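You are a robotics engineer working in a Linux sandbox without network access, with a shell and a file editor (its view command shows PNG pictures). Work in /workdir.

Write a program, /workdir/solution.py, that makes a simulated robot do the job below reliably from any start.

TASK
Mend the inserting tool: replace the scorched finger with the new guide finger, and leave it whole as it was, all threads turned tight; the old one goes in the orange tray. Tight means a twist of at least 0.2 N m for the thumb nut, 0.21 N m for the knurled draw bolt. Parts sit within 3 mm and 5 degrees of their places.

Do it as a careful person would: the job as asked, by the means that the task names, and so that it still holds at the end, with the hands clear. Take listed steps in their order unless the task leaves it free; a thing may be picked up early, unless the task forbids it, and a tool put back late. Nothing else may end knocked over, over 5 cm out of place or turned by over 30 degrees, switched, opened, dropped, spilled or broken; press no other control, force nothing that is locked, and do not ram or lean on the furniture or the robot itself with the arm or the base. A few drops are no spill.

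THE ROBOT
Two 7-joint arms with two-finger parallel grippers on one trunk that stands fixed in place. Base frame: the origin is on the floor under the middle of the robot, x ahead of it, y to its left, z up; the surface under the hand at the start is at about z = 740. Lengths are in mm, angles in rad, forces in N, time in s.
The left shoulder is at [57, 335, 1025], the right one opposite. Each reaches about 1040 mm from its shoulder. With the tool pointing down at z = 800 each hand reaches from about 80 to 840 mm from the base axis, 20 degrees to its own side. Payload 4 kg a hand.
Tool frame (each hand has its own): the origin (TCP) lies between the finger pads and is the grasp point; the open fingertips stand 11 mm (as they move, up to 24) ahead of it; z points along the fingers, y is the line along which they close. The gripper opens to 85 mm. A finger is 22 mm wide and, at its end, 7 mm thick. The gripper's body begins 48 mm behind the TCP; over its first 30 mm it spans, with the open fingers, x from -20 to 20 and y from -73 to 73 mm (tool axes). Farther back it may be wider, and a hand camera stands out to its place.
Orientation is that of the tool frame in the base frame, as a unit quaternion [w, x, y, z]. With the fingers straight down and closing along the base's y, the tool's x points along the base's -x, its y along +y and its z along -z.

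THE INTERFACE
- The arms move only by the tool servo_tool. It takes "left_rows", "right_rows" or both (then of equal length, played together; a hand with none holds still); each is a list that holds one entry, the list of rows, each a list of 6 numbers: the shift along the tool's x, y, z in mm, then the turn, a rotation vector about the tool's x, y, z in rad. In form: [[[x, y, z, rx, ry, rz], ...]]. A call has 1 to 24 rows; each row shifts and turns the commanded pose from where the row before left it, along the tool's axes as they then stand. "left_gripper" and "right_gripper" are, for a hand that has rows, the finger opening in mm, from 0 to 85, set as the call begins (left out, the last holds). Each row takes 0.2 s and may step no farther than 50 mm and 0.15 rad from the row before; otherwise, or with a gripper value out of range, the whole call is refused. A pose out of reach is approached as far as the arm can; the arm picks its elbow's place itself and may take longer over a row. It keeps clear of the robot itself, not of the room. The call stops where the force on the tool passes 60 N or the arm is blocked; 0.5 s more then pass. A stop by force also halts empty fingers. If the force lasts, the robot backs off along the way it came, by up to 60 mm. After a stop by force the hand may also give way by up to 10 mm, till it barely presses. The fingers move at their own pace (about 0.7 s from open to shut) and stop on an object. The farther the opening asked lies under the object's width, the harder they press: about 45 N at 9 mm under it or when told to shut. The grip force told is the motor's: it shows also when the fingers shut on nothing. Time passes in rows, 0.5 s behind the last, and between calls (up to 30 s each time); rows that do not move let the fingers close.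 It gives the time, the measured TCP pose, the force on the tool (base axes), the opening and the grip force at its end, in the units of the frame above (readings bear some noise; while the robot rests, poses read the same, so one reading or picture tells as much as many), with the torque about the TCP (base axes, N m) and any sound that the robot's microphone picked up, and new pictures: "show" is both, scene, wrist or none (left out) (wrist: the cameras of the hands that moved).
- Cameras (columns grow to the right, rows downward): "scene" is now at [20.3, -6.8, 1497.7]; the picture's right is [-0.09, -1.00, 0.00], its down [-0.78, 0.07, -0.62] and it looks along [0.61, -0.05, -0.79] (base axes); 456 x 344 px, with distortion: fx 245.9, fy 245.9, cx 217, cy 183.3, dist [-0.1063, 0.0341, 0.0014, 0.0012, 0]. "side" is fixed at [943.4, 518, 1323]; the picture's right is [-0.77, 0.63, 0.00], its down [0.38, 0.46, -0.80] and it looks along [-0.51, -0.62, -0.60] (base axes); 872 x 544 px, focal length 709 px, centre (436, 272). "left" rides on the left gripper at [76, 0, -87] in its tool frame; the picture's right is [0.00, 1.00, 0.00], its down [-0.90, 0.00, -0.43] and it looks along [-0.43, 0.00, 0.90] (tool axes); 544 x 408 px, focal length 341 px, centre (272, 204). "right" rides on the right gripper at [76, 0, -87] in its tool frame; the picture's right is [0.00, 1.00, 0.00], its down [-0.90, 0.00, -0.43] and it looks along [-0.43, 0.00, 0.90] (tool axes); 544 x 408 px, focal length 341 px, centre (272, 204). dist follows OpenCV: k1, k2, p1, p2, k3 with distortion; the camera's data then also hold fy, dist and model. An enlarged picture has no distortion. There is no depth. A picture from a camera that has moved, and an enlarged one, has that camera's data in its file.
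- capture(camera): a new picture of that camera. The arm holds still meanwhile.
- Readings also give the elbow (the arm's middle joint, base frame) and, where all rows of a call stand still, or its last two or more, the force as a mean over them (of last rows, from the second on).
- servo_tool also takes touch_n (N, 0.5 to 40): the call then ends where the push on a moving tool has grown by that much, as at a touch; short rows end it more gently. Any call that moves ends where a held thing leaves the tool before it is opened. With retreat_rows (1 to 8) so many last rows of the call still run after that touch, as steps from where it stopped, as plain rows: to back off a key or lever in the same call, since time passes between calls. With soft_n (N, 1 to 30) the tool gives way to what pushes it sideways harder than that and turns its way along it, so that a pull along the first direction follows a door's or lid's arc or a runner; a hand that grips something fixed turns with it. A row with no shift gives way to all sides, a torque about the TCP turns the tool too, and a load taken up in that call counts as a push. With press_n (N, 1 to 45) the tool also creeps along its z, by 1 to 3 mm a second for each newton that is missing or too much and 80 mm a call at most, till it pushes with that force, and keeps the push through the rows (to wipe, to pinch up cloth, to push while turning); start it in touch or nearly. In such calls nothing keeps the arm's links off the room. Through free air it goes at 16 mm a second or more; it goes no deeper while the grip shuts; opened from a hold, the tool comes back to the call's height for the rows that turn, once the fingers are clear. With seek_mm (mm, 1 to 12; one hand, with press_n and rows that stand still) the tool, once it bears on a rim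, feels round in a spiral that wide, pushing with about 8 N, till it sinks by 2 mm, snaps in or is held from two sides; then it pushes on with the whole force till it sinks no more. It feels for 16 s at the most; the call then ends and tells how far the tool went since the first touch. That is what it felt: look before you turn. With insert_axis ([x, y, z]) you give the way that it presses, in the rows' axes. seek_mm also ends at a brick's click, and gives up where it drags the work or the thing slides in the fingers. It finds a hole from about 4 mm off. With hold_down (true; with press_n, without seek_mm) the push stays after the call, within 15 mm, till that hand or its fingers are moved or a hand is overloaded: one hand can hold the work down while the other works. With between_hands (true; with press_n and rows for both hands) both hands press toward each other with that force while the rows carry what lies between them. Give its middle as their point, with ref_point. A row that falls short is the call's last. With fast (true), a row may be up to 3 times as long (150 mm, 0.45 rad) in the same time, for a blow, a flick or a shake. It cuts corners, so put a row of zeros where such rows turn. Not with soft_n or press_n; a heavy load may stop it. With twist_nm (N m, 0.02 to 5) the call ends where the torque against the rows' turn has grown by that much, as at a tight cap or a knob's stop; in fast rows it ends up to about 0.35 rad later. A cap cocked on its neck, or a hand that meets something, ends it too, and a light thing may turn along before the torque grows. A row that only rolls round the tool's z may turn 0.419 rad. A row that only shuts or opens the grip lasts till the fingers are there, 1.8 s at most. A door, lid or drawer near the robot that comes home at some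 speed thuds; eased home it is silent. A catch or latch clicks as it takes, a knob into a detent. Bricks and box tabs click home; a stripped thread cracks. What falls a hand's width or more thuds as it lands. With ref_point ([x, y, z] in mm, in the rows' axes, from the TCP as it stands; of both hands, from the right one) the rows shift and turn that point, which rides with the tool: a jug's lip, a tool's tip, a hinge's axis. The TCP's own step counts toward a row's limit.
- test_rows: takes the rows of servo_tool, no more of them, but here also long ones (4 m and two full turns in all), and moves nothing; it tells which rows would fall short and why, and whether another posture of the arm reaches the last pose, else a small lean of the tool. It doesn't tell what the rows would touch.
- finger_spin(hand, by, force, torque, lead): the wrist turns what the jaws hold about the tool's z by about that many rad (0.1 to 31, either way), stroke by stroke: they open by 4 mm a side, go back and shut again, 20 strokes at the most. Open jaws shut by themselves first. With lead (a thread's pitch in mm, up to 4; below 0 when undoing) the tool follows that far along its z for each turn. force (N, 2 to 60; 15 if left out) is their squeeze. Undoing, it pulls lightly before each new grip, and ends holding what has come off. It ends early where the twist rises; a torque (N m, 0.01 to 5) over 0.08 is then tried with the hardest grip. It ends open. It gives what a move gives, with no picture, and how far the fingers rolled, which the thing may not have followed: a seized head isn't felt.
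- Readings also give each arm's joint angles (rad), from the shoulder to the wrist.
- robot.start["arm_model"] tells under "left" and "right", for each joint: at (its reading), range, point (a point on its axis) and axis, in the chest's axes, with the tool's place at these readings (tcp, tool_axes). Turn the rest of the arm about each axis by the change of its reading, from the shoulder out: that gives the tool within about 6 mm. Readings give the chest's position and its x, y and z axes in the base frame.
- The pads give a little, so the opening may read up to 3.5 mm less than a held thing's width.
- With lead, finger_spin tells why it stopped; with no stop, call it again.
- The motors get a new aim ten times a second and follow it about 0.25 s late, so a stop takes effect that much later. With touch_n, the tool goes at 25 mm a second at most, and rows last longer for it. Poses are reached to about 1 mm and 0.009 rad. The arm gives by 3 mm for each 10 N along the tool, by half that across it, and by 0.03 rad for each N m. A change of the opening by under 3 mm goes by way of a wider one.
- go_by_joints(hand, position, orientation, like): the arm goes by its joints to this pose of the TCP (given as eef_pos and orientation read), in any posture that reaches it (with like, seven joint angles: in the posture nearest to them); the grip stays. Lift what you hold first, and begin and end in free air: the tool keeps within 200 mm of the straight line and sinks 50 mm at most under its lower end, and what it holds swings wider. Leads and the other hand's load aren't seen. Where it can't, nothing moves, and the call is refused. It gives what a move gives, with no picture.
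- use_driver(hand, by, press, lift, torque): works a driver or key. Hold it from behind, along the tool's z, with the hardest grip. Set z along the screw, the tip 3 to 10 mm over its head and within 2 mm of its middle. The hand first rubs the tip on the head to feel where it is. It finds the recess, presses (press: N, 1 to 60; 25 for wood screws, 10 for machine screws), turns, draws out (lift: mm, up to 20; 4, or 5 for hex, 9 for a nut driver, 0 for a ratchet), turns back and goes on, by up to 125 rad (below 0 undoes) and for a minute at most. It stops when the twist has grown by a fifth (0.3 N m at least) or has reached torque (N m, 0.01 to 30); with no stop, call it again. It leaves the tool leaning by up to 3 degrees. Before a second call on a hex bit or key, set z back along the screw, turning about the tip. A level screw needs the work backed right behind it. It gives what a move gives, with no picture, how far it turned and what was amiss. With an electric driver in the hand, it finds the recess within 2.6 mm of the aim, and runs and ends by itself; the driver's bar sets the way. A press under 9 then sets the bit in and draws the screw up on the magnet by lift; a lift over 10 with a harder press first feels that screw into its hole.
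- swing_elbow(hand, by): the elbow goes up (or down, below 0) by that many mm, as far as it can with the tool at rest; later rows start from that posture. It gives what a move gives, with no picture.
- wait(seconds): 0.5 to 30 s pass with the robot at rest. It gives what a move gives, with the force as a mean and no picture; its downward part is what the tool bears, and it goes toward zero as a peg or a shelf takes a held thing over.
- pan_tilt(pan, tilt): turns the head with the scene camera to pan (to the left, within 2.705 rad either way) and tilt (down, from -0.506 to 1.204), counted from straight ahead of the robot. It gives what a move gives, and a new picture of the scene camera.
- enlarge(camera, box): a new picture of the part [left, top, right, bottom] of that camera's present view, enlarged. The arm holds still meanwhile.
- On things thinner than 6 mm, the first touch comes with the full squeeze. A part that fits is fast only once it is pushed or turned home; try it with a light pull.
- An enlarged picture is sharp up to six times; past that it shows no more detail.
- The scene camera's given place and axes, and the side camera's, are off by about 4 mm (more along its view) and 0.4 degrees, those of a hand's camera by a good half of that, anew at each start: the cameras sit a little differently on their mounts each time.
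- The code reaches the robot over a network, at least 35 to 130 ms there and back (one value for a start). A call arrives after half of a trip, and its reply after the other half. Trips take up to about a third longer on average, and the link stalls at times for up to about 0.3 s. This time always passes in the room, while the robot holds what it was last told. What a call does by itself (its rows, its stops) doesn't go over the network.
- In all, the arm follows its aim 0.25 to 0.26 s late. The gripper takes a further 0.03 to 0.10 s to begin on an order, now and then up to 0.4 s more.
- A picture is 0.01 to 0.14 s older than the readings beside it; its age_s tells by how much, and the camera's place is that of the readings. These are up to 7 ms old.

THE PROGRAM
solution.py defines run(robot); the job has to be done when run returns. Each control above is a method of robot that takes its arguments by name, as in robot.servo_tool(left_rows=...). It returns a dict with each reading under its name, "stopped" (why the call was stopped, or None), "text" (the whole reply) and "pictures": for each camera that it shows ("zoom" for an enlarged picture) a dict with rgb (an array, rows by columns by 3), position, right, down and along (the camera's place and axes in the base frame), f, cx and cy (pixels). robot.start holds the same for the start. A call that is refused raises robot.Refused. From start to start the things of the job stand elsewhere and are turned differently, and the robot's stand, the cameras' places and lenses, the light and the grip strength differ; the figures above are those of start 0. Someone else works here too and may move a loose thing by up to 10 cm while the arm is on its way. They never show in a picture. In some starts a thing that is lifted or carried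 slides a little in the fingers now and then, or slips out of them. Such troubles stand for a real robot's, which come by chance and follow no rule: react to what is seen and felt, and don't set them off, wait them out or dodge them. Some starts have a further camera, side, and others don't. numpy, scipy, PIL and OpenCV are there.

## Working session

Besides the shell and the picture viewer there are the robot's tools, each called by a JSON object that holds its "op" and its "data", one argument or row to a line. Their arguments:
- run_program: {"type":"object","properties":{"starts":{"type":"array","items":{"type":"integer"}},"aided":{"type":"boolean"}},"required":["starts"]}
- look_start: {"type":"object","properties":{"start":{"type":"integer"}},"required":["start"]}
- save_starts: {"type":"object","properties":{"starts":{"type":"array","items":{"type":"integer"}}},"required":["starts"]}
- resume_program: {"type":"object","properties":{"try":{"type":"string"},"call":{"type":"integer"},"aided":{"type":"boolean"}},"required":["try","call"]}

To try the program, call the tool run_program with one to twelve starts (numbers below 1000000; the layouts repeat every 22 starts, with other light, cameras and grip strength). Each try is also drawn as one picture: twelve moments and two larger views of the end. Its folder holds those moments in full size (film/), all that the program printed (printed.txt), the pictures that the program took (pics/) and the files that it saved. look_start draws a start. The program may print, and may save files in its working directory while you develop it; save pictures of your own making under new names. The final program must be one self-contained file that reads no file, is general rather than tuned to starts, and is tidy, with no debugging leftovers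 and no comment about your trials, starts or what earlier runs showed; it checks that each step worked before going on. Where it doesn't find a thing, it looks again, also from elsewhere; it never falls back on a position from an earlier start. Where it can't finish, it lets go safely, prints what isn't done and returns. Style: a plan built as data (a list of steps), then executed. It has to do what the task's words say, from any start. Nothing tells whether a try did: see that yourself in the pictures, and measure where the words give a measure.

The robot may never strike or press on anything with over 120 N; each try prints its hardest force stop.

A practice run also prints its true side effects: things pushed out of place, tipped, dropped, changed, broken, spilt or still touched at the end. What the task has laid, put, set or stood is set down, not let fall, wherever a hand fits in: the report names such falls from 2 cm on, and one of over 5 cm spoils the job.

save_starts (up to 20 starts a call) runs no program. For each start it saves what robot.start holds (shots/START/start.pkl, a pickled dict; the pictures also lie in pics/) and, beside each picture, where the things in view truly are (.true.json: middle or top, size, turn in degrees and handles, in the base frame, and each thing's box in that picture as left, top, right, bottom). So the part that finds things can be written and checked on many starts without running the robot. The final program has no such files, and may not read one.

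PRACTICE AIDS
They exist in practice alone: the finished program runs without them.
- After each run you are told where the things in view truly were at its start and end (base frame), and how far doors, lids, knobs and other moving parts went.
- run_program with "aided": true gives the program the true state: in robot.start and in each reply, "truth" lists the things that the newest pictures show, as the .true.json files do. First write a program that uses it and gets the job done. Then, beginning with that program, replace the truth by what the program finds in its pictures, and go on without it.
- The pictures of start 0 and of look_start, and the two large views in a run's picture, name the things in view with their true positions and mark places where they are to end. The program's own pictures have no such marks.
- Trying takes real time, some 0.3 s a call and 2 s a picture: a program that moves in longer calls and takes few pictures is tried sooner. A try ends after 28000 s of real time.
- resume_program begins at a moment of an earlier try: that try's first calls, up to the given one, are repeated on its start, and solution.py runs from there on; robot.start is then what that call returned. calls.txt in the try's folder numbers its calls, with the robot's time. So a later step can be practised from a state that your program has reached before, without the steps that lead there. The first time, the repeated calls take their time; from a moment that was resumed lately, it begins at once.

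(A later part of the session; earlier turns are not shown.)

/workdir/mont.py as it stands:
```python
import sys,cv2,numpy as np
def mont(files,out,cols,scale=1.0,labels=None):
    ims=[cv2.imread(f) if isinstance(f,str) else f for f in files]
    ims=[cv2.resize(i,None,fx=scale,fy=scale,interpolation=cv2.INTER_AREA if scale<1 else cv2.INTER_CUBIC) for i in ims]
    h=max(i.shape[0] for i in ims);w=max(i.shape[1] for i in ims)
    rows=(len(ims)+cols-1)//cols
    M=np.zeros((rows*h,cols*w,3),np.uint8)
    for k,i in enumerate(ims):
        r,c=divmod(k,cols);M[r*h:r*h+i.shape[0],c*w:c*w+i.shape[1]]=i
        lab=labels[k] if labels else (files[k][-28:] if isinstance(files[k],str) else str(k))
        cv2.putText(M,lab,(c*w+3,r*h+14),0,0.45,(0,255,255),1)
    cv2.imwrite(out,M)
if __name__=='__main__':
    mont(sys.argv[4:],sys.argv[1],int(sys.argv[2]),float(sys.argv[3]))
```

View /workdir/v/scenes1.png

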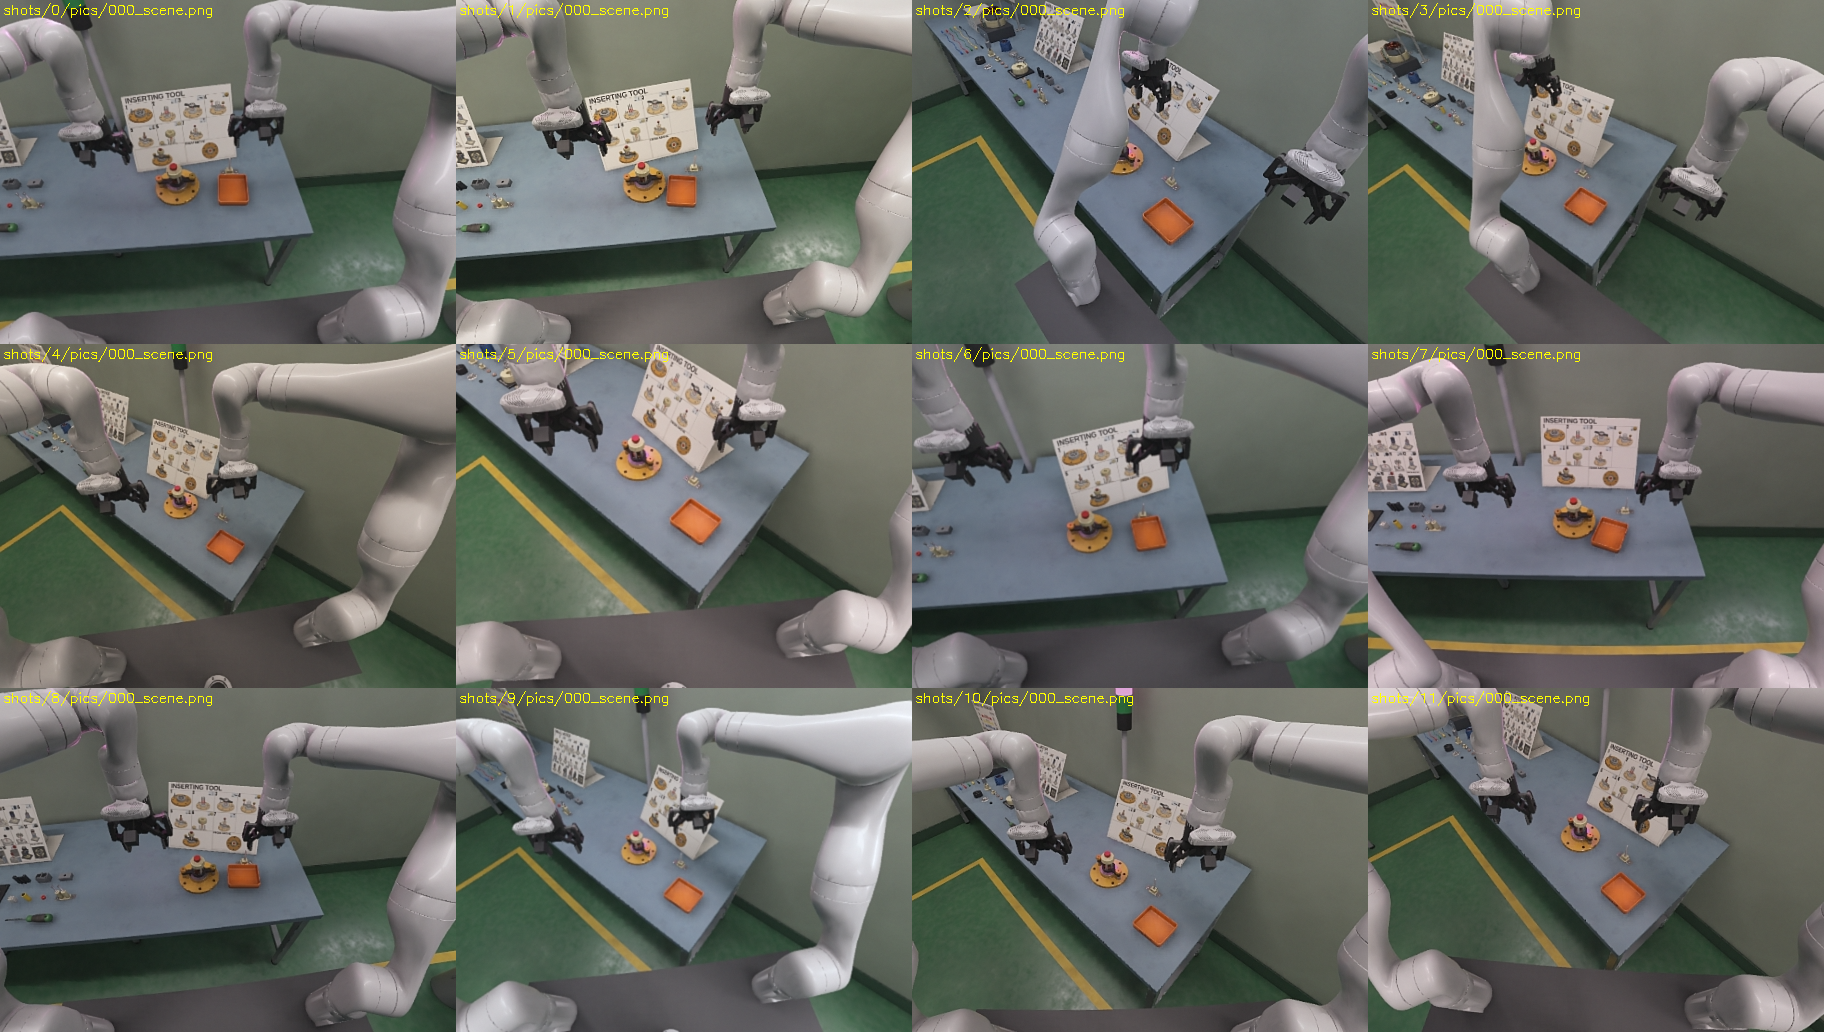

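View /workdir/v/scenes2.png

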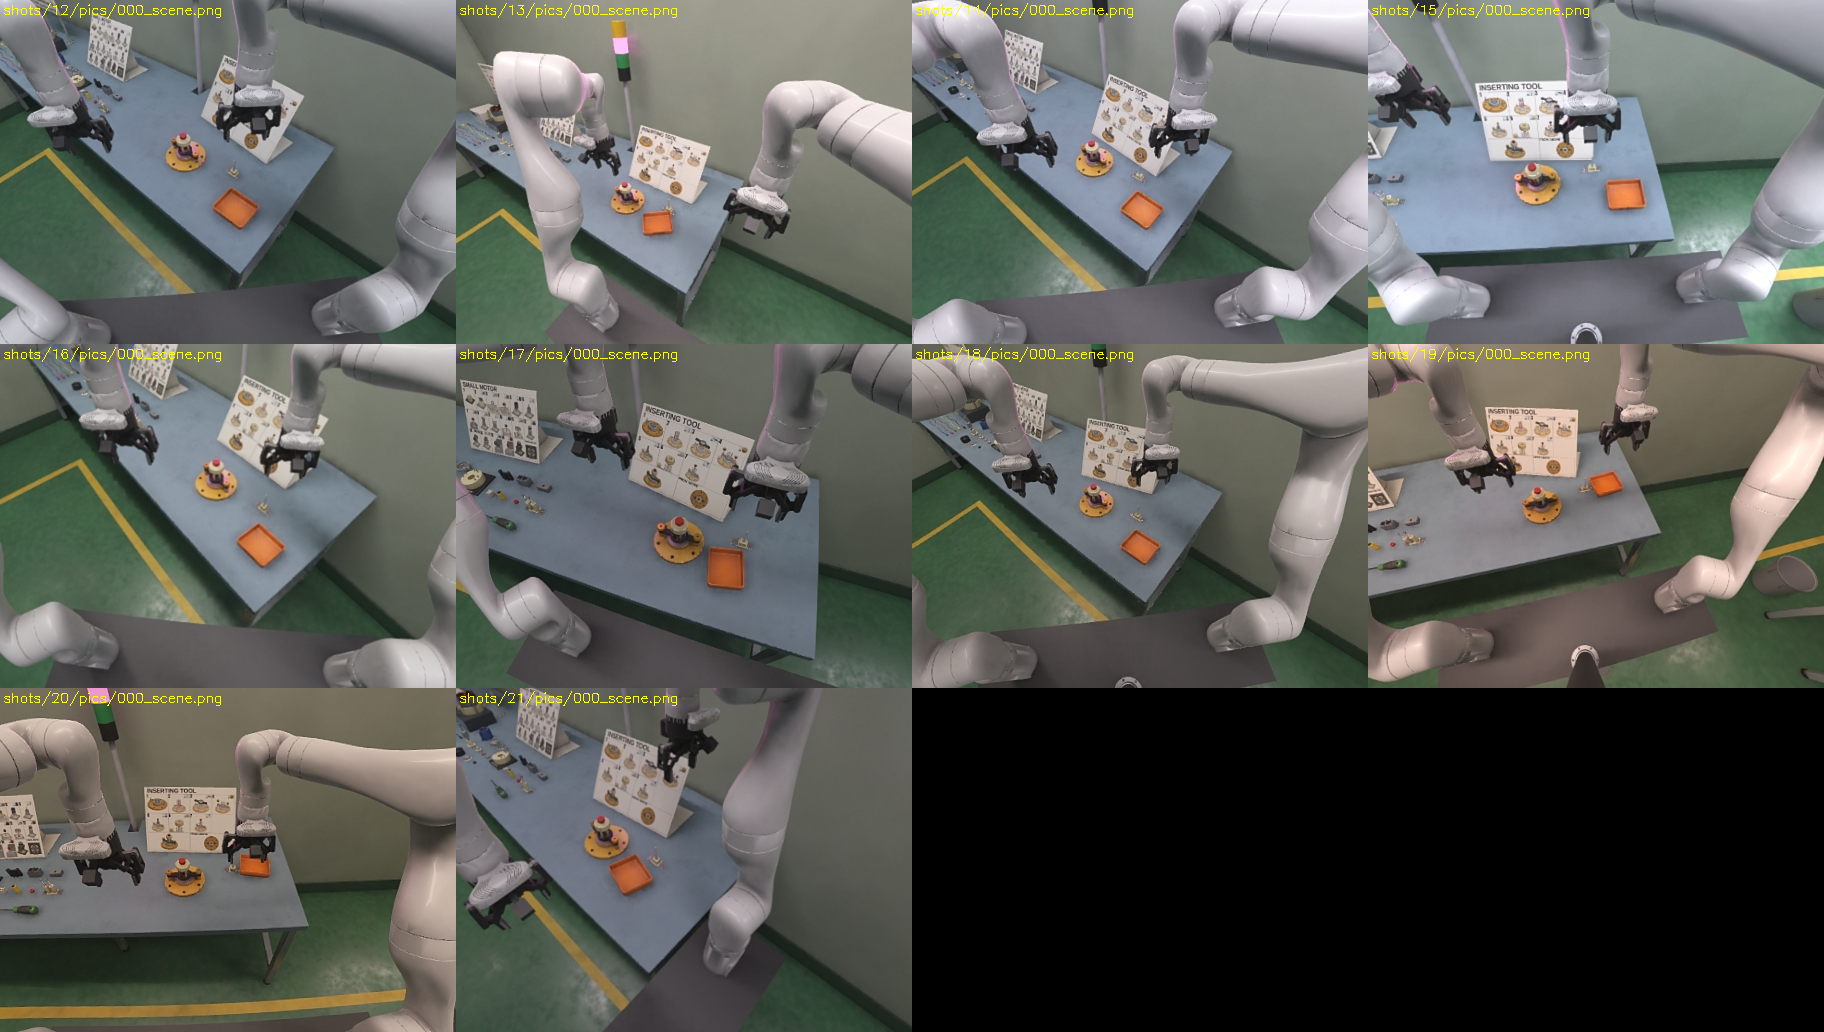

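{"op": "run_program", "data": {
  "starts": [0],
  "aided": true
}}

```text
start 0: the program ran to its end; ended at 2 s after 6 calls; force stops 0; side effects: none; picture: runs/003_start0/film.png
truly, at the start (base frame, mm): guide finger middle [605.0, 80.0, 797.0], turned -90.0 degrees; guide finger middle [622.0, 90.0, 797.0], turned -30.0 degrees; guide finger middle [622.0, 110.0, 797.0], turned 30.0 degrees; guide finger middle [605.0, 120.0, 797.0], turned 90.0 degrees; guide finger middle [665.0, -110.0, 783.0], turned -90.0 degrees; guide finger middle [588.0, 90.0, 797.0], turned -150.0 degrees; clamp ring middle [605.0, 100.0, 784.0], turned -90.0 degrees; bronze stripper middle [605.0, 100.0, 814.0], turned -90.0 degrees; guide cap middle [605.0, 100.0, 839.0], turned -90.0 degrees; thumb nut middle [605.0, 162.0, 798.0], turned -90.0 degrees; thumb nut middle [605.0, 38.0, 799.0], turned -90.0 degrees; knurled draw bolt middle [605.0, 100.0, 818.0], turned -90.0 degrees; scorched finger middle [588.0, 110.0, 797.0], turned 150.0 degrees; orange tray top [564.0, -111.0, 744.0], turned -5.0 degrees; orange tray middle [564.0, -111.0, 755.0], turned -5.0 degrees; inserting tool leaflet middle [814.0, 70.0, 873.0], turned -83.0 degrees
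truly, at the end (base frame, mm): guide finger middle [605.0, 80.0, 797.0], turned -90.0 degrees; guide finger middle [622.0, 90.0, 797.0], turned -30.0 degrees; guide finger middle [622.0, 110.0, 797.0], turned 30.0 degrees; guide finger middle [605.0, 120.0, 797.0], turned 90.0 degrees; guide finger middle [665.0, -110.0, 783.0], turned -90.0 degrees; guide finger middle [588.0, 90.0, 797.0], turned -150.0 degrees; clamp ring middle [605.0, 100.0, 784.0], turned -90.0 degrees; bronze stripper middle [605.0, 100.0, 814.0], turned -90.0 degrees; guide cap middle [605.0, 100.0, 839.0], turned -90.0 degrees; thumb nut middle [605.0, 162.0, 798.0], turned -90.0 degrees; thumb nut middle [605.0, 38.0, 799.0], turned -90.0 degrees; knurled draw bolt middle [605.0, 100.0, 818.0], turned -90.0 degrees; scorched finger middle [588.0, 110.0, 797.0], turned 150.0 degrees; orange tray top [564.0, -111.0, 744.0], turned -5.0 degrees; orange tray middle [564.0, -111.0, 755.0], turned -5.0 degrees; inserting tool leaflet middle [814.0, 70.0, 873.0], turned -83.0 degrees
time_s: 0.0
left_eef_pos: [484.3, 246.8, 1031.2]
left_orientation: [0.0, -0.001, 1.0, 0.0]
left_force: [-0.9, 0.9, 0.0]
left_wrist_torque: [0.02, -0.01, -0.02]
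left_opening: 85.2
left_grasp_force: 0.1
left_joint angles: [-0.552, 0.621, -1.288, 1.503, 0.597, 1.464, 2.391]
left_elbow: [258.7, 464.3, 1371.7]
right_eef_pos: [521.4, -152.3, 1031.1]
right_orientation: [0.0, 0.0, 1.0, 0.0]
right_force: [0.4, 0.2, -0.6]
right_wrist_torque: [-0.01, 0.0, -0.02]
right_opening: 85.2
right_grasp_force: 0.1
right_joint angles: [0.0, 0.534, -0.632, 1.293, 0.309, 1.41, 2.529]
right_elbow: [269.7, -335.8, 1389.1]
chest position: [-0.1, 0.0, 1024.7]
chest axes: [[1.0, 0.0004, 0.0], [-0.0004, 1.0, 0.0], [0.0, 0.0, 1.0]]
head pan, tilt: [-0.089, 0.906]
3.39 times; it has an f, cx and cy of its own
time_s: 1.7
left_eef_pos: [484.4, 246.6, 1031.2]
left_orientation: [0.0, -0.001, 1.0, 0.0]
left_force: [0.3, 0.0, -0.2]
left_wrist_torque: [0.03, 0.01, 0.0]
left_opening: 85.2
left_grasp_force: 0.0
left_joint angles: [-0.552, 0.621, -1.288, 1.503, 0.597, 1.463, 2.391]
left_elbow: [258.7, 464.3, 1371.7]
right_eef_pos: [521.4, -152.5, 1031.1]
right_orientation: [0.0, 0.0, 1.0, 0.0]
right_force: [0.0, 0.7, 0.5]
right_wrist_torque: [0.0, 0.0, -0.02]
right_opening: 85.2
right_grasp_force: 0.0
right_joint angles: [0.0, 0.534, -0.632, 1.293, 0.309, 1.41, 2.529]
right_elbow: [272.5, -336.7, 1388.4]
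chest position: [-0.1, 0.0, 1024.7]
chest axes: [[1.0, 0.0, 0.0], [0.0, 1.0, 0.0], [0.0, 0.0, 1.0]]
head pan, tilt: [0.101, 0.681]
```

```bash
cd /workdir; ls -R runs/003_start0; cat runs/003_start0/calls.txt; cat runs/003_start0/pics/001*.json | head -c 1500
```

```text
runs/003_start0:
calls.txt
film
film.png
pics
printed.txt
solution.py

runs/003_start0/film:
00_0s.png
01_0s.png
02_0s.png
03_2s.png
04_2s.png
05_2s.png
06_2s.png
07_2s.png
08_2s.png
09_2s.png
10_2s.png
11_2s.png

runs/003_start0/pics:
000_left.json
000_left.png
000_right.json
000_right.png
000_scene.json
000_scene.png
000_side.json
000_side.png
001_zoom.json
001_zoom.png
002_zoom.json
002_zoom.png
003_zoom.json
003_zoom.png
004_zoom.json
004_zoom.png
005_scene.json
005_scene.png
006_zoom.json
006_zoom.png
1 0.1 s enlarge
2 0.2 s enlarge
3 0.3 s enlarge
4 0.4 s enlarge
5 1.7 s pan_tilt
6 1.8 s enlarge
{"position": [20.3, -6.8, 1497.7], "right": [-0.089, -0.996, 0.0], "down": [-0.7839, 0.0701, -0.617], "along": [0.6145, -0.0549, -0.787], "f": 833.1, "cx": 359.2, "cy": 364.3, "age_s": 0.109}
```

View /workdir/runs/003_start0/pics/001_zoom.png

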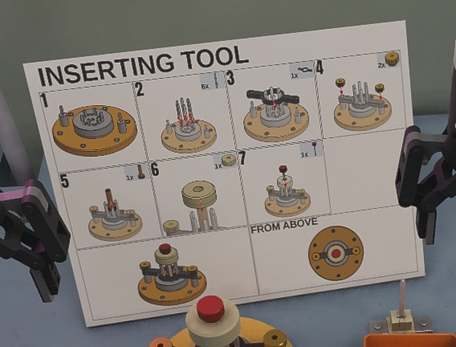

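View /workdir/runs/003_start0/pics/003_zoom.png

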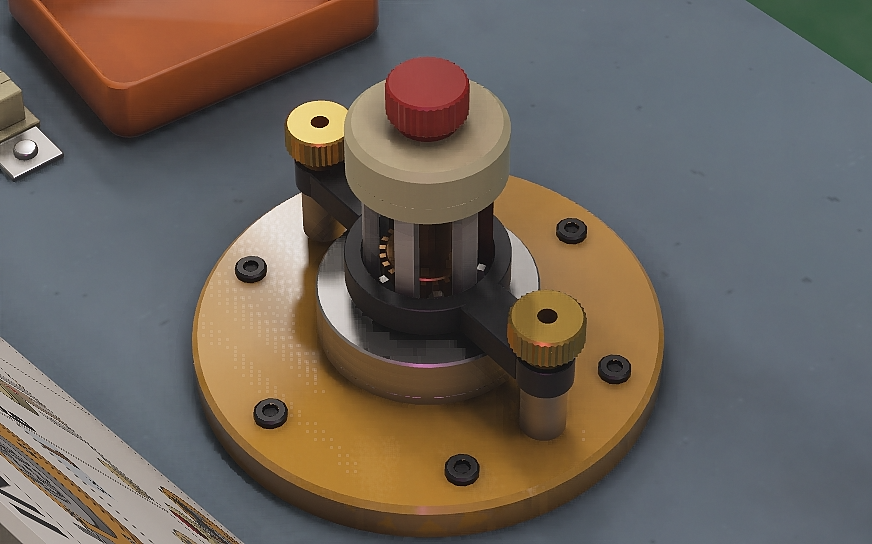

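View /workdir/runs/003_start0/pics/004_zoom.png

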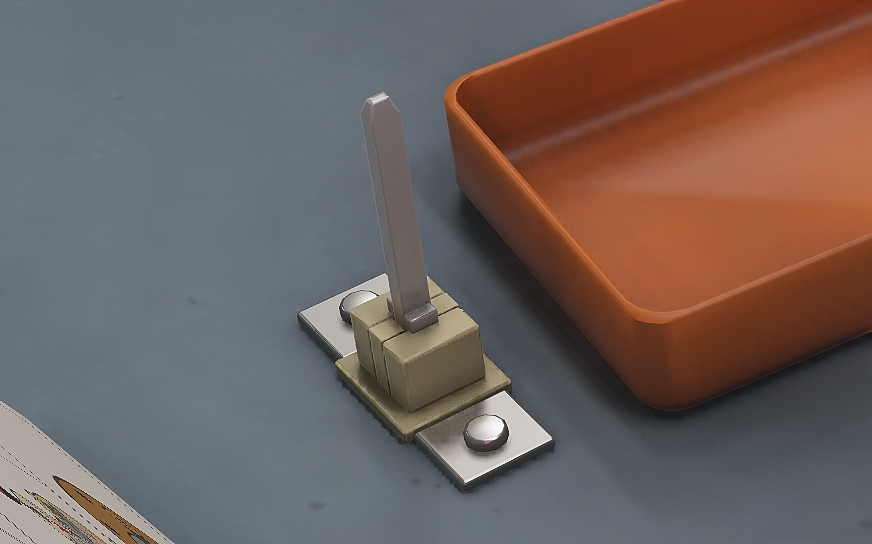

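```bash
cd /workdir; cat > solution.py <<'E'
import numpy as np
from scipy.spatial.transform import Rotation as Rot
def q2R(q): return Rot.from_quat([q[1],q[2],q[3],q[0]]).as_matrix()
def down(yaw):
    # yaw: direction of tool x (camera side) in the base frame
    x=np.array([np.cos(yaw),np.sin(yaw),0]);z=np.array([0,0,-1.]);return np.c_[x,np.cross(z,x),z]
class A:
    def __init__(s,robot,h):
        s.r=robot;s.h=h;s.last=robot.start;s.p=np.array(s.last[h+'_eef_pos']);s.R=q2R(s.last[h+'_orientation'])
    def go(s,p,R=None,**k):
        R=s.R if R is None else R;p=np.array(p,float)
        rv=Rot.from_matrix(s.R.T@R).as_rotvec()
        n=int(max(1,np.ceil(np.linalg.norm(p-s.p)/40),np.ceil(np.linalg.norm(rv)/0.14)))
        rows=[];Rc=s.R
        for i in range(n):
            rows.append(list(Rc.T@(p-s.p)/n)+list(rv/n));Rc=Rc@Rot.from_rotvec(rv/n).as_matrix()
        for i in range(0,n,24):
            s.last=s.r.servo_tool(**{s.h+'_rows':[rows[i:i+24]]},**k)
        s.p=p;s.R=R
        print(s.h,p,s.last[s.h+'_eef_pos'],s.last['stopped'],s.last[s.h+'_joint angles'])
        return s.last
def proj(c,P):
    d=np.array(P)-c['position'];z=d@c['along'];return np.array([c['cx']+c['f']*(d@c['right'])/z,c['cy']+c['f']*(d@c['down'])/z])
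def run(robot):
    L=A(robot,'left')
    R=down(np.pi)@Rot.from_rotvec([0,-0.6,0]).as_matrix()
    r=L.go([560,85,1000],R,show='wrist')
    print(r['text'])
    for b in [(100,30,280,165),(260,30,440,165),(100,140,280,275),(260,140,440,275)]:
        robot.enlarge(camera='left',box=list(b))
E
```

```text
(no output)
```

{"op": "run_program", "data": {
  "starts": [0],
  "aided": true
}}

```text
start 0: the program ran to its end; ended at 2 s after 5 calls; force stops 0; side effects: none; picture: runs/004_start0/film.png
truly, at the start (base frame, mm): guide finger middle [605.0, 80.0, 797.0], turned -90.0 degrees; guide finger middle [622.0, 90.0, 797.0], turned -30.0 degrees; guide finger middle [622.0, 110.0, 797.0], turned 30.0 degrees; guide finger middle [605.0, 120.0, 797.0], turned 90.0 degrees; guide finger middle [665.0, -110.0, 783.0], turned -90.0 degrees; guide finger middle [588.0, 90.0, 797.0], turned -150.0 degrees; clamp ring middle [605.0, 100.0, 784.0], turned -90.0 degrees; bronze stripper middle [605.0, 100.0, 814.0], turned -90.0 degrees; guide cap middle [605.0, 100.0, 839.0], turned -90.0 degrees; thumb nut middle [605.0, 162.0, 798.0], turned -90.0 degrees; thumb nut middle [605.0, 38.0, 799.0], turned -90.0 degrees; knurled draw bolt middle [605.0, 100.0, 818.0], turned -90.0 degrees; scorched finger middle [588.0, 110.0, 797.0], turned 150.0 degrees; orange tray top [564.0, -111.0, 744.0], turned -5.0 degrees; orange tray middle [564.0, -111.0, 755.0], turned -5.0 degrees; inserting tool leaflet middle [814.0, 70.0, 873.0], turned -83.0 degrees
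truly, at the end (base frame, mm): guide finger middle [605.0, 80.0, 797.0], turned -90.0 degrees; guide finger middle [622.0, 90.0, 797.0], turned -30.0 degrees; guide finger middle [622.0, 110.0, 797.0], turned 30.0 degrees; guide finger middle [605.0, 120.0, 797.0], turned 90.0 degrees; guide finger middle [665.0, -110.0, 783.0], turned -90.0 degrees; guide finger middle [588.0, 90.0, 797.0], turned -150.0 degrees; clamp ring middle [605.0, 100.0, 784.0], turned -90.0 degrees; bronze stripper middle [605.0, 100.0, 814.0], turned -90.0 degrees; guide cap middle [605.0, 100.0, 839.0], turned -90.0 degrees; thumb nut middle [605.0, 162.0, 798.0], turned -90.0 degrees; thumb nut middle [605.0, 38.0, 799.0], turned -90.0 degrees; knurled draw bolt middle [605.0, 100.0, 818.0], turned -90.0 degrees; scorched finger middle [588.0, 110.0, 797.0], turned 150.0 degrees; orange tray top [564.0, -111.0, 744.0], turned -5.0 degrees; orange tray middle [564.0, -111.0, 755.0], turned -5.0 degrees; inserting tool leaflet middle [814.0, 70.0, 873.0], turned -83.0 degrees
left [ 560.   85. 1000.] [559.4, 85.3, 1000.9] None [0.007, 0.504, -0.93, 1.759, 1.122, 0.925, 1.689]
time_s: 1.6
left_eef_pos: [559.4, 85.3, 1000.9]
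left_orientation: [0.294, -0.001, 0.956, 0.002]
left_force: [0.7, 0.0, 0.4]
left_wrist_torque: [0.02, 0.02, 0.01]
left_opening: 85.2
left_grasp_force: 0.1
left_joint angles: [0.007, 0.504, -0.93, 1.759, 1.122, 0.925, 1.689]
left_elbow: [258.2, 337.5, 1395.3]
right_eef_pos: [521.4, -152.1, 1031.1]
right_orientation: [0.0, 0.0, 1.0, 0.0]
right_force: [-0.3, -1.1, 0.1]
right_wrist_torque: [-0.03, 0.02, -0.01]
right_opening: 85.2
right_grasp_force: 0.0
right_joint angles: [0.002, 0.536, -0.632, 1.292, 0.311, 1.412, 2.529]
right_elbow: [271.9, -335.8, 1389.7]
left joints allow a turn about the tool's z of: [1.396, -6.283]
chest position: [-0.1, 0.0, 1024.7]
chest axes: [[1.0, 0.0, 0.0], [0.0, 1.0, 0.0], [0.0, 0.0, 1.0]]
head pan, tilt: [-0.089, 0.906]
```

```bash
cd /workdir; ls runs/004_start0/pics; python3 mont.py v/a.png 3 1 runs/004_start0/pics/00[1-9]*.png
```

```text
000_left.json
000_left.png
000_right.json
000_right.png
000_scene.json
000_scene.png
000_side.json
000_side.png
001_left.json
001_left.png
002_zoom.json
002_zoom.png
003_zoom.json
003_zoom.png
004_zoom.json
004_zoom.png
005_zoom.json
005_zoom.png
```

View /workdir/v/a.png

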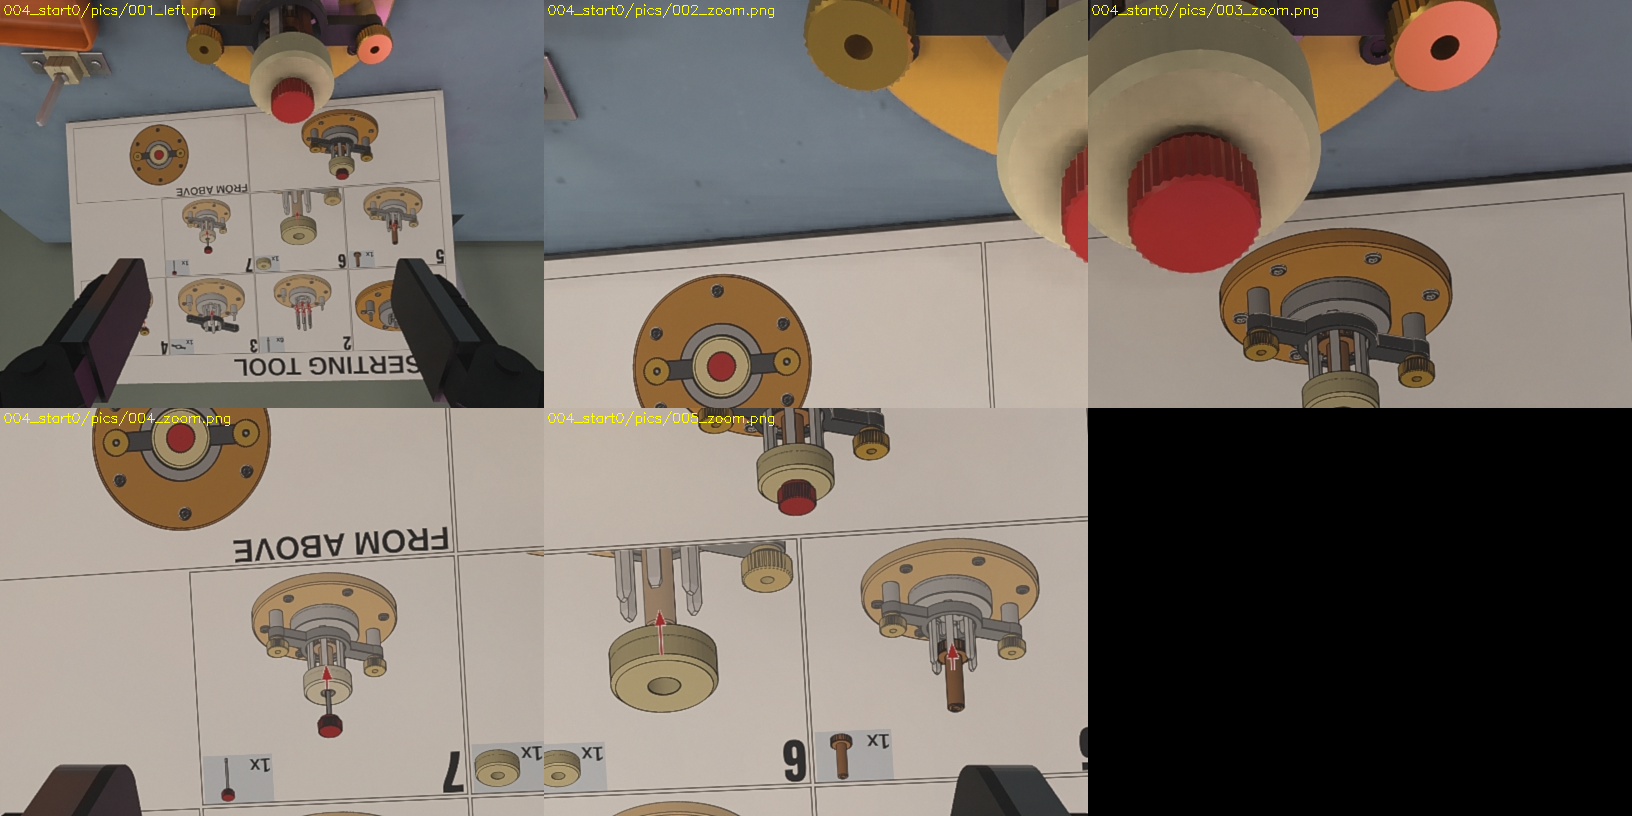

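```bash
cd /workdir; python3 - <<'E'
s=open('solution.py').read()
s=s[:s.index('def run')]
open('explib.py','w').write(s)
s+='''
def run(robot):
    L=A(robot,'left')
    R=down(np.pi)@Rot.from_rotvec([0,-0.8,0]).as_matrix()
    r=L.go([600,85,1030],R,show='wrist')
    R=down(np.pi)@Rot.from_rotvec([0,-0.6,0]).as_matrix()
    r=L.go([560,85,1000],R,show='wrist')
    for cx,cy in [(302,310),(211,310),(392,225),(298,225),(207,228),(340,145),(160,155)]:
        robot.enlarge(camera='left',box=[cx-60,cy-45,cx+60,cy+45])
    r=L.go([560,150,1000],R,show='wrist')
    for cx,cy in [(310,310),(225,310)]:
        robot.enlarge(camera='left',box=[cx-60,cy-45,cx+60,cy+45])
    r=L.go([560,-20,1000],R,show='wrist')
    for cx,cy in [(230,310)]:
        robot.enlarge(camera='left',box=[cx-60,cy-45,cx+60,cy+45])
'''
s=s.replace("[560,-20,1000]","[560,20,1000]").replace("(230,310)]","(190,310)]")
open('solution.py','w').write(s)
E
```

```text
(no output)
```

{"op": "run_program", "data": {
  "starts": [0],
  "aided": true
}}

```text
start 0: the program ran to its end; ended at 7 s after 14 calls; force stops 0; side effects: none; picture: runs/005_start0/film.png
truly, at the start (base frame, mm): guide finger middle [605.0, 80.0, 797.0], turned -90.0 degrees; guide finger middle [622.0, 90.0, 797.0], turned -30.0 degrees; guide finger middle [622.0, 110.0, 797.0], turned 30.0 degrees; guide finger middle [605.0, 120.0, 797.0], turned 90.0 degrees; guide finger middle [665.0, -110.0, 783.0], turned -90.0 degrees; guide finger middle [588.0, 90.0, 797.0], turned -150.0 degrees; clamp ring middle [605.0, 100.0, 784.0], turned -90.0 degrees; bronze stripper middle [605.0, 100.0, 814.0], turned -90.0 degrees; guide cap middle [605.0, 100.0, 839.0], turned -90.0 degrees; thumb nut middle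 [605.0, 162.0, 798.0], turned -90.0 degrees; thumb nut middle [605.0, 38.0, 799.0], turned -90.0 degrees; knurled draw bolt middle [605.0, 100.0, 818.0], turned -90.0 degrees; scorched finger middle [588.0, 110.0, 797.0], turned 150.0 degrees; orange tray top [564.0, -111.0, 744.0], turned -5.0 degrees; orange tray middle [564.0, -111.0, 755.0], turned -5.0 degrees; inserting tool leaflet middle [814.0, 70.0, 873.0], turned -83.0 degrees
truly, at the end (base frame, mm): guide finger middle [605.0, 80.0, 797.0], turned -90.0 degrees; guide finger middle [622.0, 90.0, 797.0], turned -30.0 degrees; guide finger middle [622.0, 110.0, 797.0], turned 30.0 degrees; guide finger middle [605.0, 120.0, 797.0], turned 90.0 degrees; guide finger middle [665.0, -110.0, 783.0], turned -90.0 degrees; guide finger middle [588.0, 90.0, 797.0], turned -150.0 degrees; clamp ring middle [605.0, 100.0, 784.0], turned -90.0 degrees; bronze stripper middle [605.0, 100.0, 814.0], turned -90.0 degrees; guide cap middle [605.0, 100.0, 839.0], turned -90.0 degrees; thumb nut middle [605.0, 162.0, 798.0], turned -90.0 degrees; thumb nut middle [605.0, 38.0, 799.0], turned -90.0 degrees; knurled draw bolt middle [605.0, 100.0, 818.0], turned -90.0 degrees; scorched finger middle [588.0, 110.0, 797.0], turned 150.0 degrees; orange tray top [564.0, -111.0, 744.0], turned -5.0 degrees; orange tray middle [564.0, -111.0, 755.0], turned -5.0 degrees; inserting tool leaflet middle [814.0, 70.0, 873.0], turned -83.0 degrees
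left [ 600.   85. 1030.] [598.3, 86.3, 1029.7] None [0.117, 0.445, -0.75, 1.806, 1.335, 0.813, 1.503]
left [ 560.   85. 1000.] [558.9, 84.3, 1000.4] None [0.063, 0.469, -0.834, 1.768, 1.082, 0.871, 1.709]
left [ 560.  150. 1000.] [557.8, 149.9, 1002.2] None [-0.141, 0.384, -0.862, 1.876, 1.03, 0.74, 1.831]
left [ 560.   20. 1000.] [557.7, 18.3, 999.6] None [0.258, 0.557, -0.791, 1.627, 1.094, 0.991, 1.651]
```

```bash
cd /workdir; python3 - <<'E'
import glob,cv2
from mont import mont
d=sorted(glob.glob('runs/*'))[-1]
fs=sorted(glob.glob(d+'/pics/*zoom.png'))
mont([cv2.imread(f)[::-1,::-1].copy() for f in fs],'v/a.png',3,1)
E
```

```text
(no output)
```

View /workdir/v/a.png

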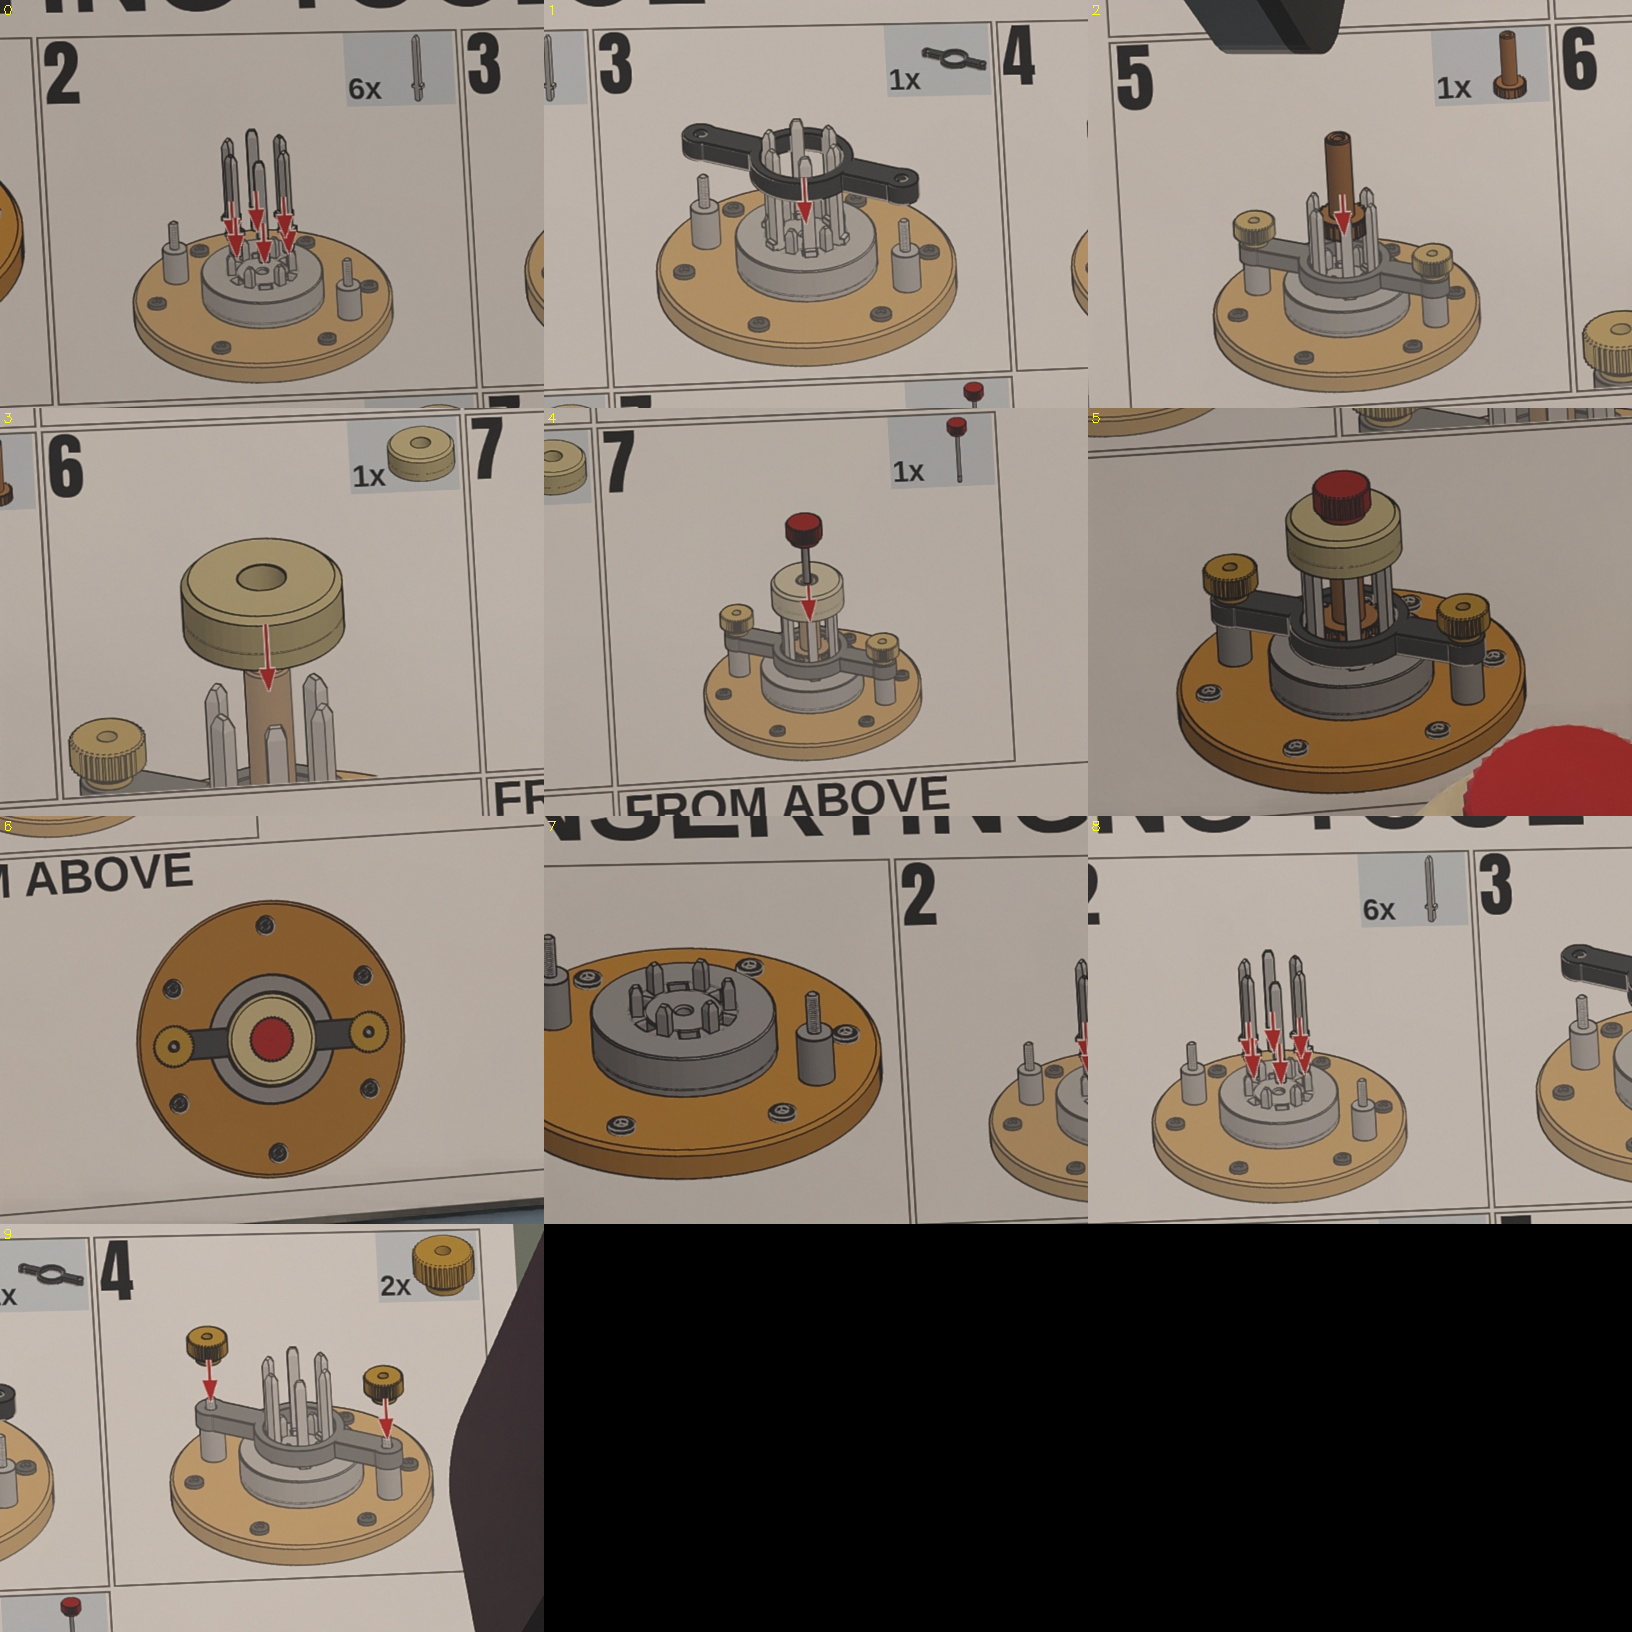

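```bash
cd /workdir; cat > explib.py <<'E'
import numpy as np, time
from scipy.spatial.transform import Rotation as Rot
np.set_printoptions(precision=2,suppress=True,linewidth=200)
def q2R(q): return Rot.from_quat([q[1],q[2],q[3],q[0]]).as_matrix()
def rv2R(v): return Rot.from_rotvec(v).as_matrix()
def down(yaw,tilt=0):
    # yaw: direction of tool x (camera side) in the base frame
    x=np.array([np.cos(yaw),np.sin(yaw),0]);z=np.array([0,0,-1.]);return np.c_[x,np.cross(z,x),z]@rv2R([0,-tilt,0])
def proj(c,P):
    d=np.array(P)-c['position'];z=d@c['along'];return np.array([c['cx']+c['f']*(d@c['right'])/z,c['cy']+c['f']*(d@c['down'])/z])
def zoom(robot,cam,c,P,half):
    u=proj(c,P);H,W=c['rgb'].shape[:2];hh=half*H/W
    u=np.clip(u,[half,hh],[W-half,H-hh])
    return robot.enlarge(camera=cam,box=[int(u[0]-half),int(u[1]-hh),int(u[0]+half),int(u[1]+hh)])
def things(r):
    t=r.get('truth',[])
    return t['things'] if isinstance(t,dict) else t
class A:
    def __init__(s,robot,h):
        s.r=robot;s.h=h;s.upd(robot.start)
    def upd(s,r,tag=None):
        s.last=r;s.p=np.array(r[s.h+'_eef_pos']);s.R=q2R(r[s.h+'_orientation'])
        if tag:
            h=s.h
            extra=[l for l in r['text'].split('\n') if not l.startswith(('left_','right_','chest','head','time_s'))]
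            print(f"[{r['time_s']}] {tag}: p",s.p,'lean',np.degrees(s.R[:2,2]),'yaw %.1f'%np.degrees(np.arctan2(s.R[1,0],s.R[0,0])),'F',r[h+'_force'],'T',r[h+'_wrist_torque'],'op',r[h+'_opening'],r[h+'_grasp_force'],r['stopped'],extra)
        return r
    def rows(s,p,R=None,step=40,astep=0.14):
        R=s.R if R is None else R;p=np.array(p,float)
        rv=Rot.from_matrix(s.R.T@R).as_rotvec()
        n=int(max(1,np.ceil(np.linalg.norm(p-s.p)/step),np.ceil(np.linalg.norm(rv)/astep)))
        rows=[];Rc=s.R
        for i in range(n):
            rows.append([float(v) for v in list(Rc.T@(p-s.p)/n)+list(rv/n)]);Rc=Rc@rv2R(rv/n)
        return rows
    def servo(s,rows,grip=None,tag='servo',**k):
        if grip is not None:k[s.h+'_gripper']=grip
        return s.upd(s.r.servo_tool(**{s.h+'_rows':[rows]},**k),tag)
    def go(s,p,R=None,grip=None,step=40,hold=0,**k):
        rows=s.rows(p,R,step)+[[0]*6]*hold
        for i in range(0,len(rows),24):
            s.servo(rows[i:i+24],grip,f'go {np.array(p,float)}',**k)
        return s.last
    def fine(s,p,R,**k):
        s.go(p,R,**k)
        for i in range(3):
            if np.linalg.norm(s.p-p)<0.3 and np.linalg.norm(Rot.from_matrix(s.R.T@R).as_rotvec())<0.003:break
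            s.go(p,R)
    def grip(s,w,**k): return s.servo([[0]*6],w,f'grip {w}',**k)
    def spin(s,**k): return s.upd(s.r.finger_spin(hand=s.h,**k),f'spin {k}')
E
cat > mk.sh <<'E'
#!/bin/bash
cat explib.py $1 > solution.py
E
chmod +x mk.sh
cat > e1.py <<'E'
def run(robot):
    print(type(robot.start['truth']), str(robot.start['truth'])[:600])
    L=A(robot,'left');side=robot.start['pictures']['side']
    R=down(np.pi)
    L.go([520,200,950],R)
    for i in range(2):L.servo([[0]*6])
    L.go([520,200,950],R);L.go([520,200,950],R)
    for d in [0.3,0.3,0.3,0.3,-0.3,-0.3,-0.3,-0.3,1,1,-1,-1]:
        L.servo([[d,0,0,0,0,0]],tag=f'x {d}')
    for d in [0.3,0.3,0.3,0.3,-0.3,-0.3,-0.3,-0.3,1,1,-1,-1]:
        L.servo([[0,d,0,0,0,0]],tag=f'y {d}')
    for d in [0.003,0.003,0.003,-0.003,-0.003,-0.003]:
        L.servo([[0,0,0,d,0,0]],tag=f'rx {d}')
    # gripper seen from the side camera
    P=np.array([620,250,950.]);d=side['position']-P;yaw=np.arctan2(d[1],d[0])
    x=d/np.linalg.norm(d);y=np.array([np.sin(yaw),-np.cos(yaw),0]);Rr=np.c_[x,y,np.cross(x,y)]
    Rr=np.c_[-x,-y,np.cross(x,y)]
    L.fine(P,Rr)
    for w in (85,56,36,26,14,5):
        L.grip(w)
        zoom(robot,'side',side,P-Rr[:,2]*40,190)
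    L.fine(P,Rr@rv2R([0,0,-np.pi/2]))
    zoom(robot,'side',side,P-Rr[:,2]*60,260)
E
./mk.sh e1.py
```

```text
(no output)
```

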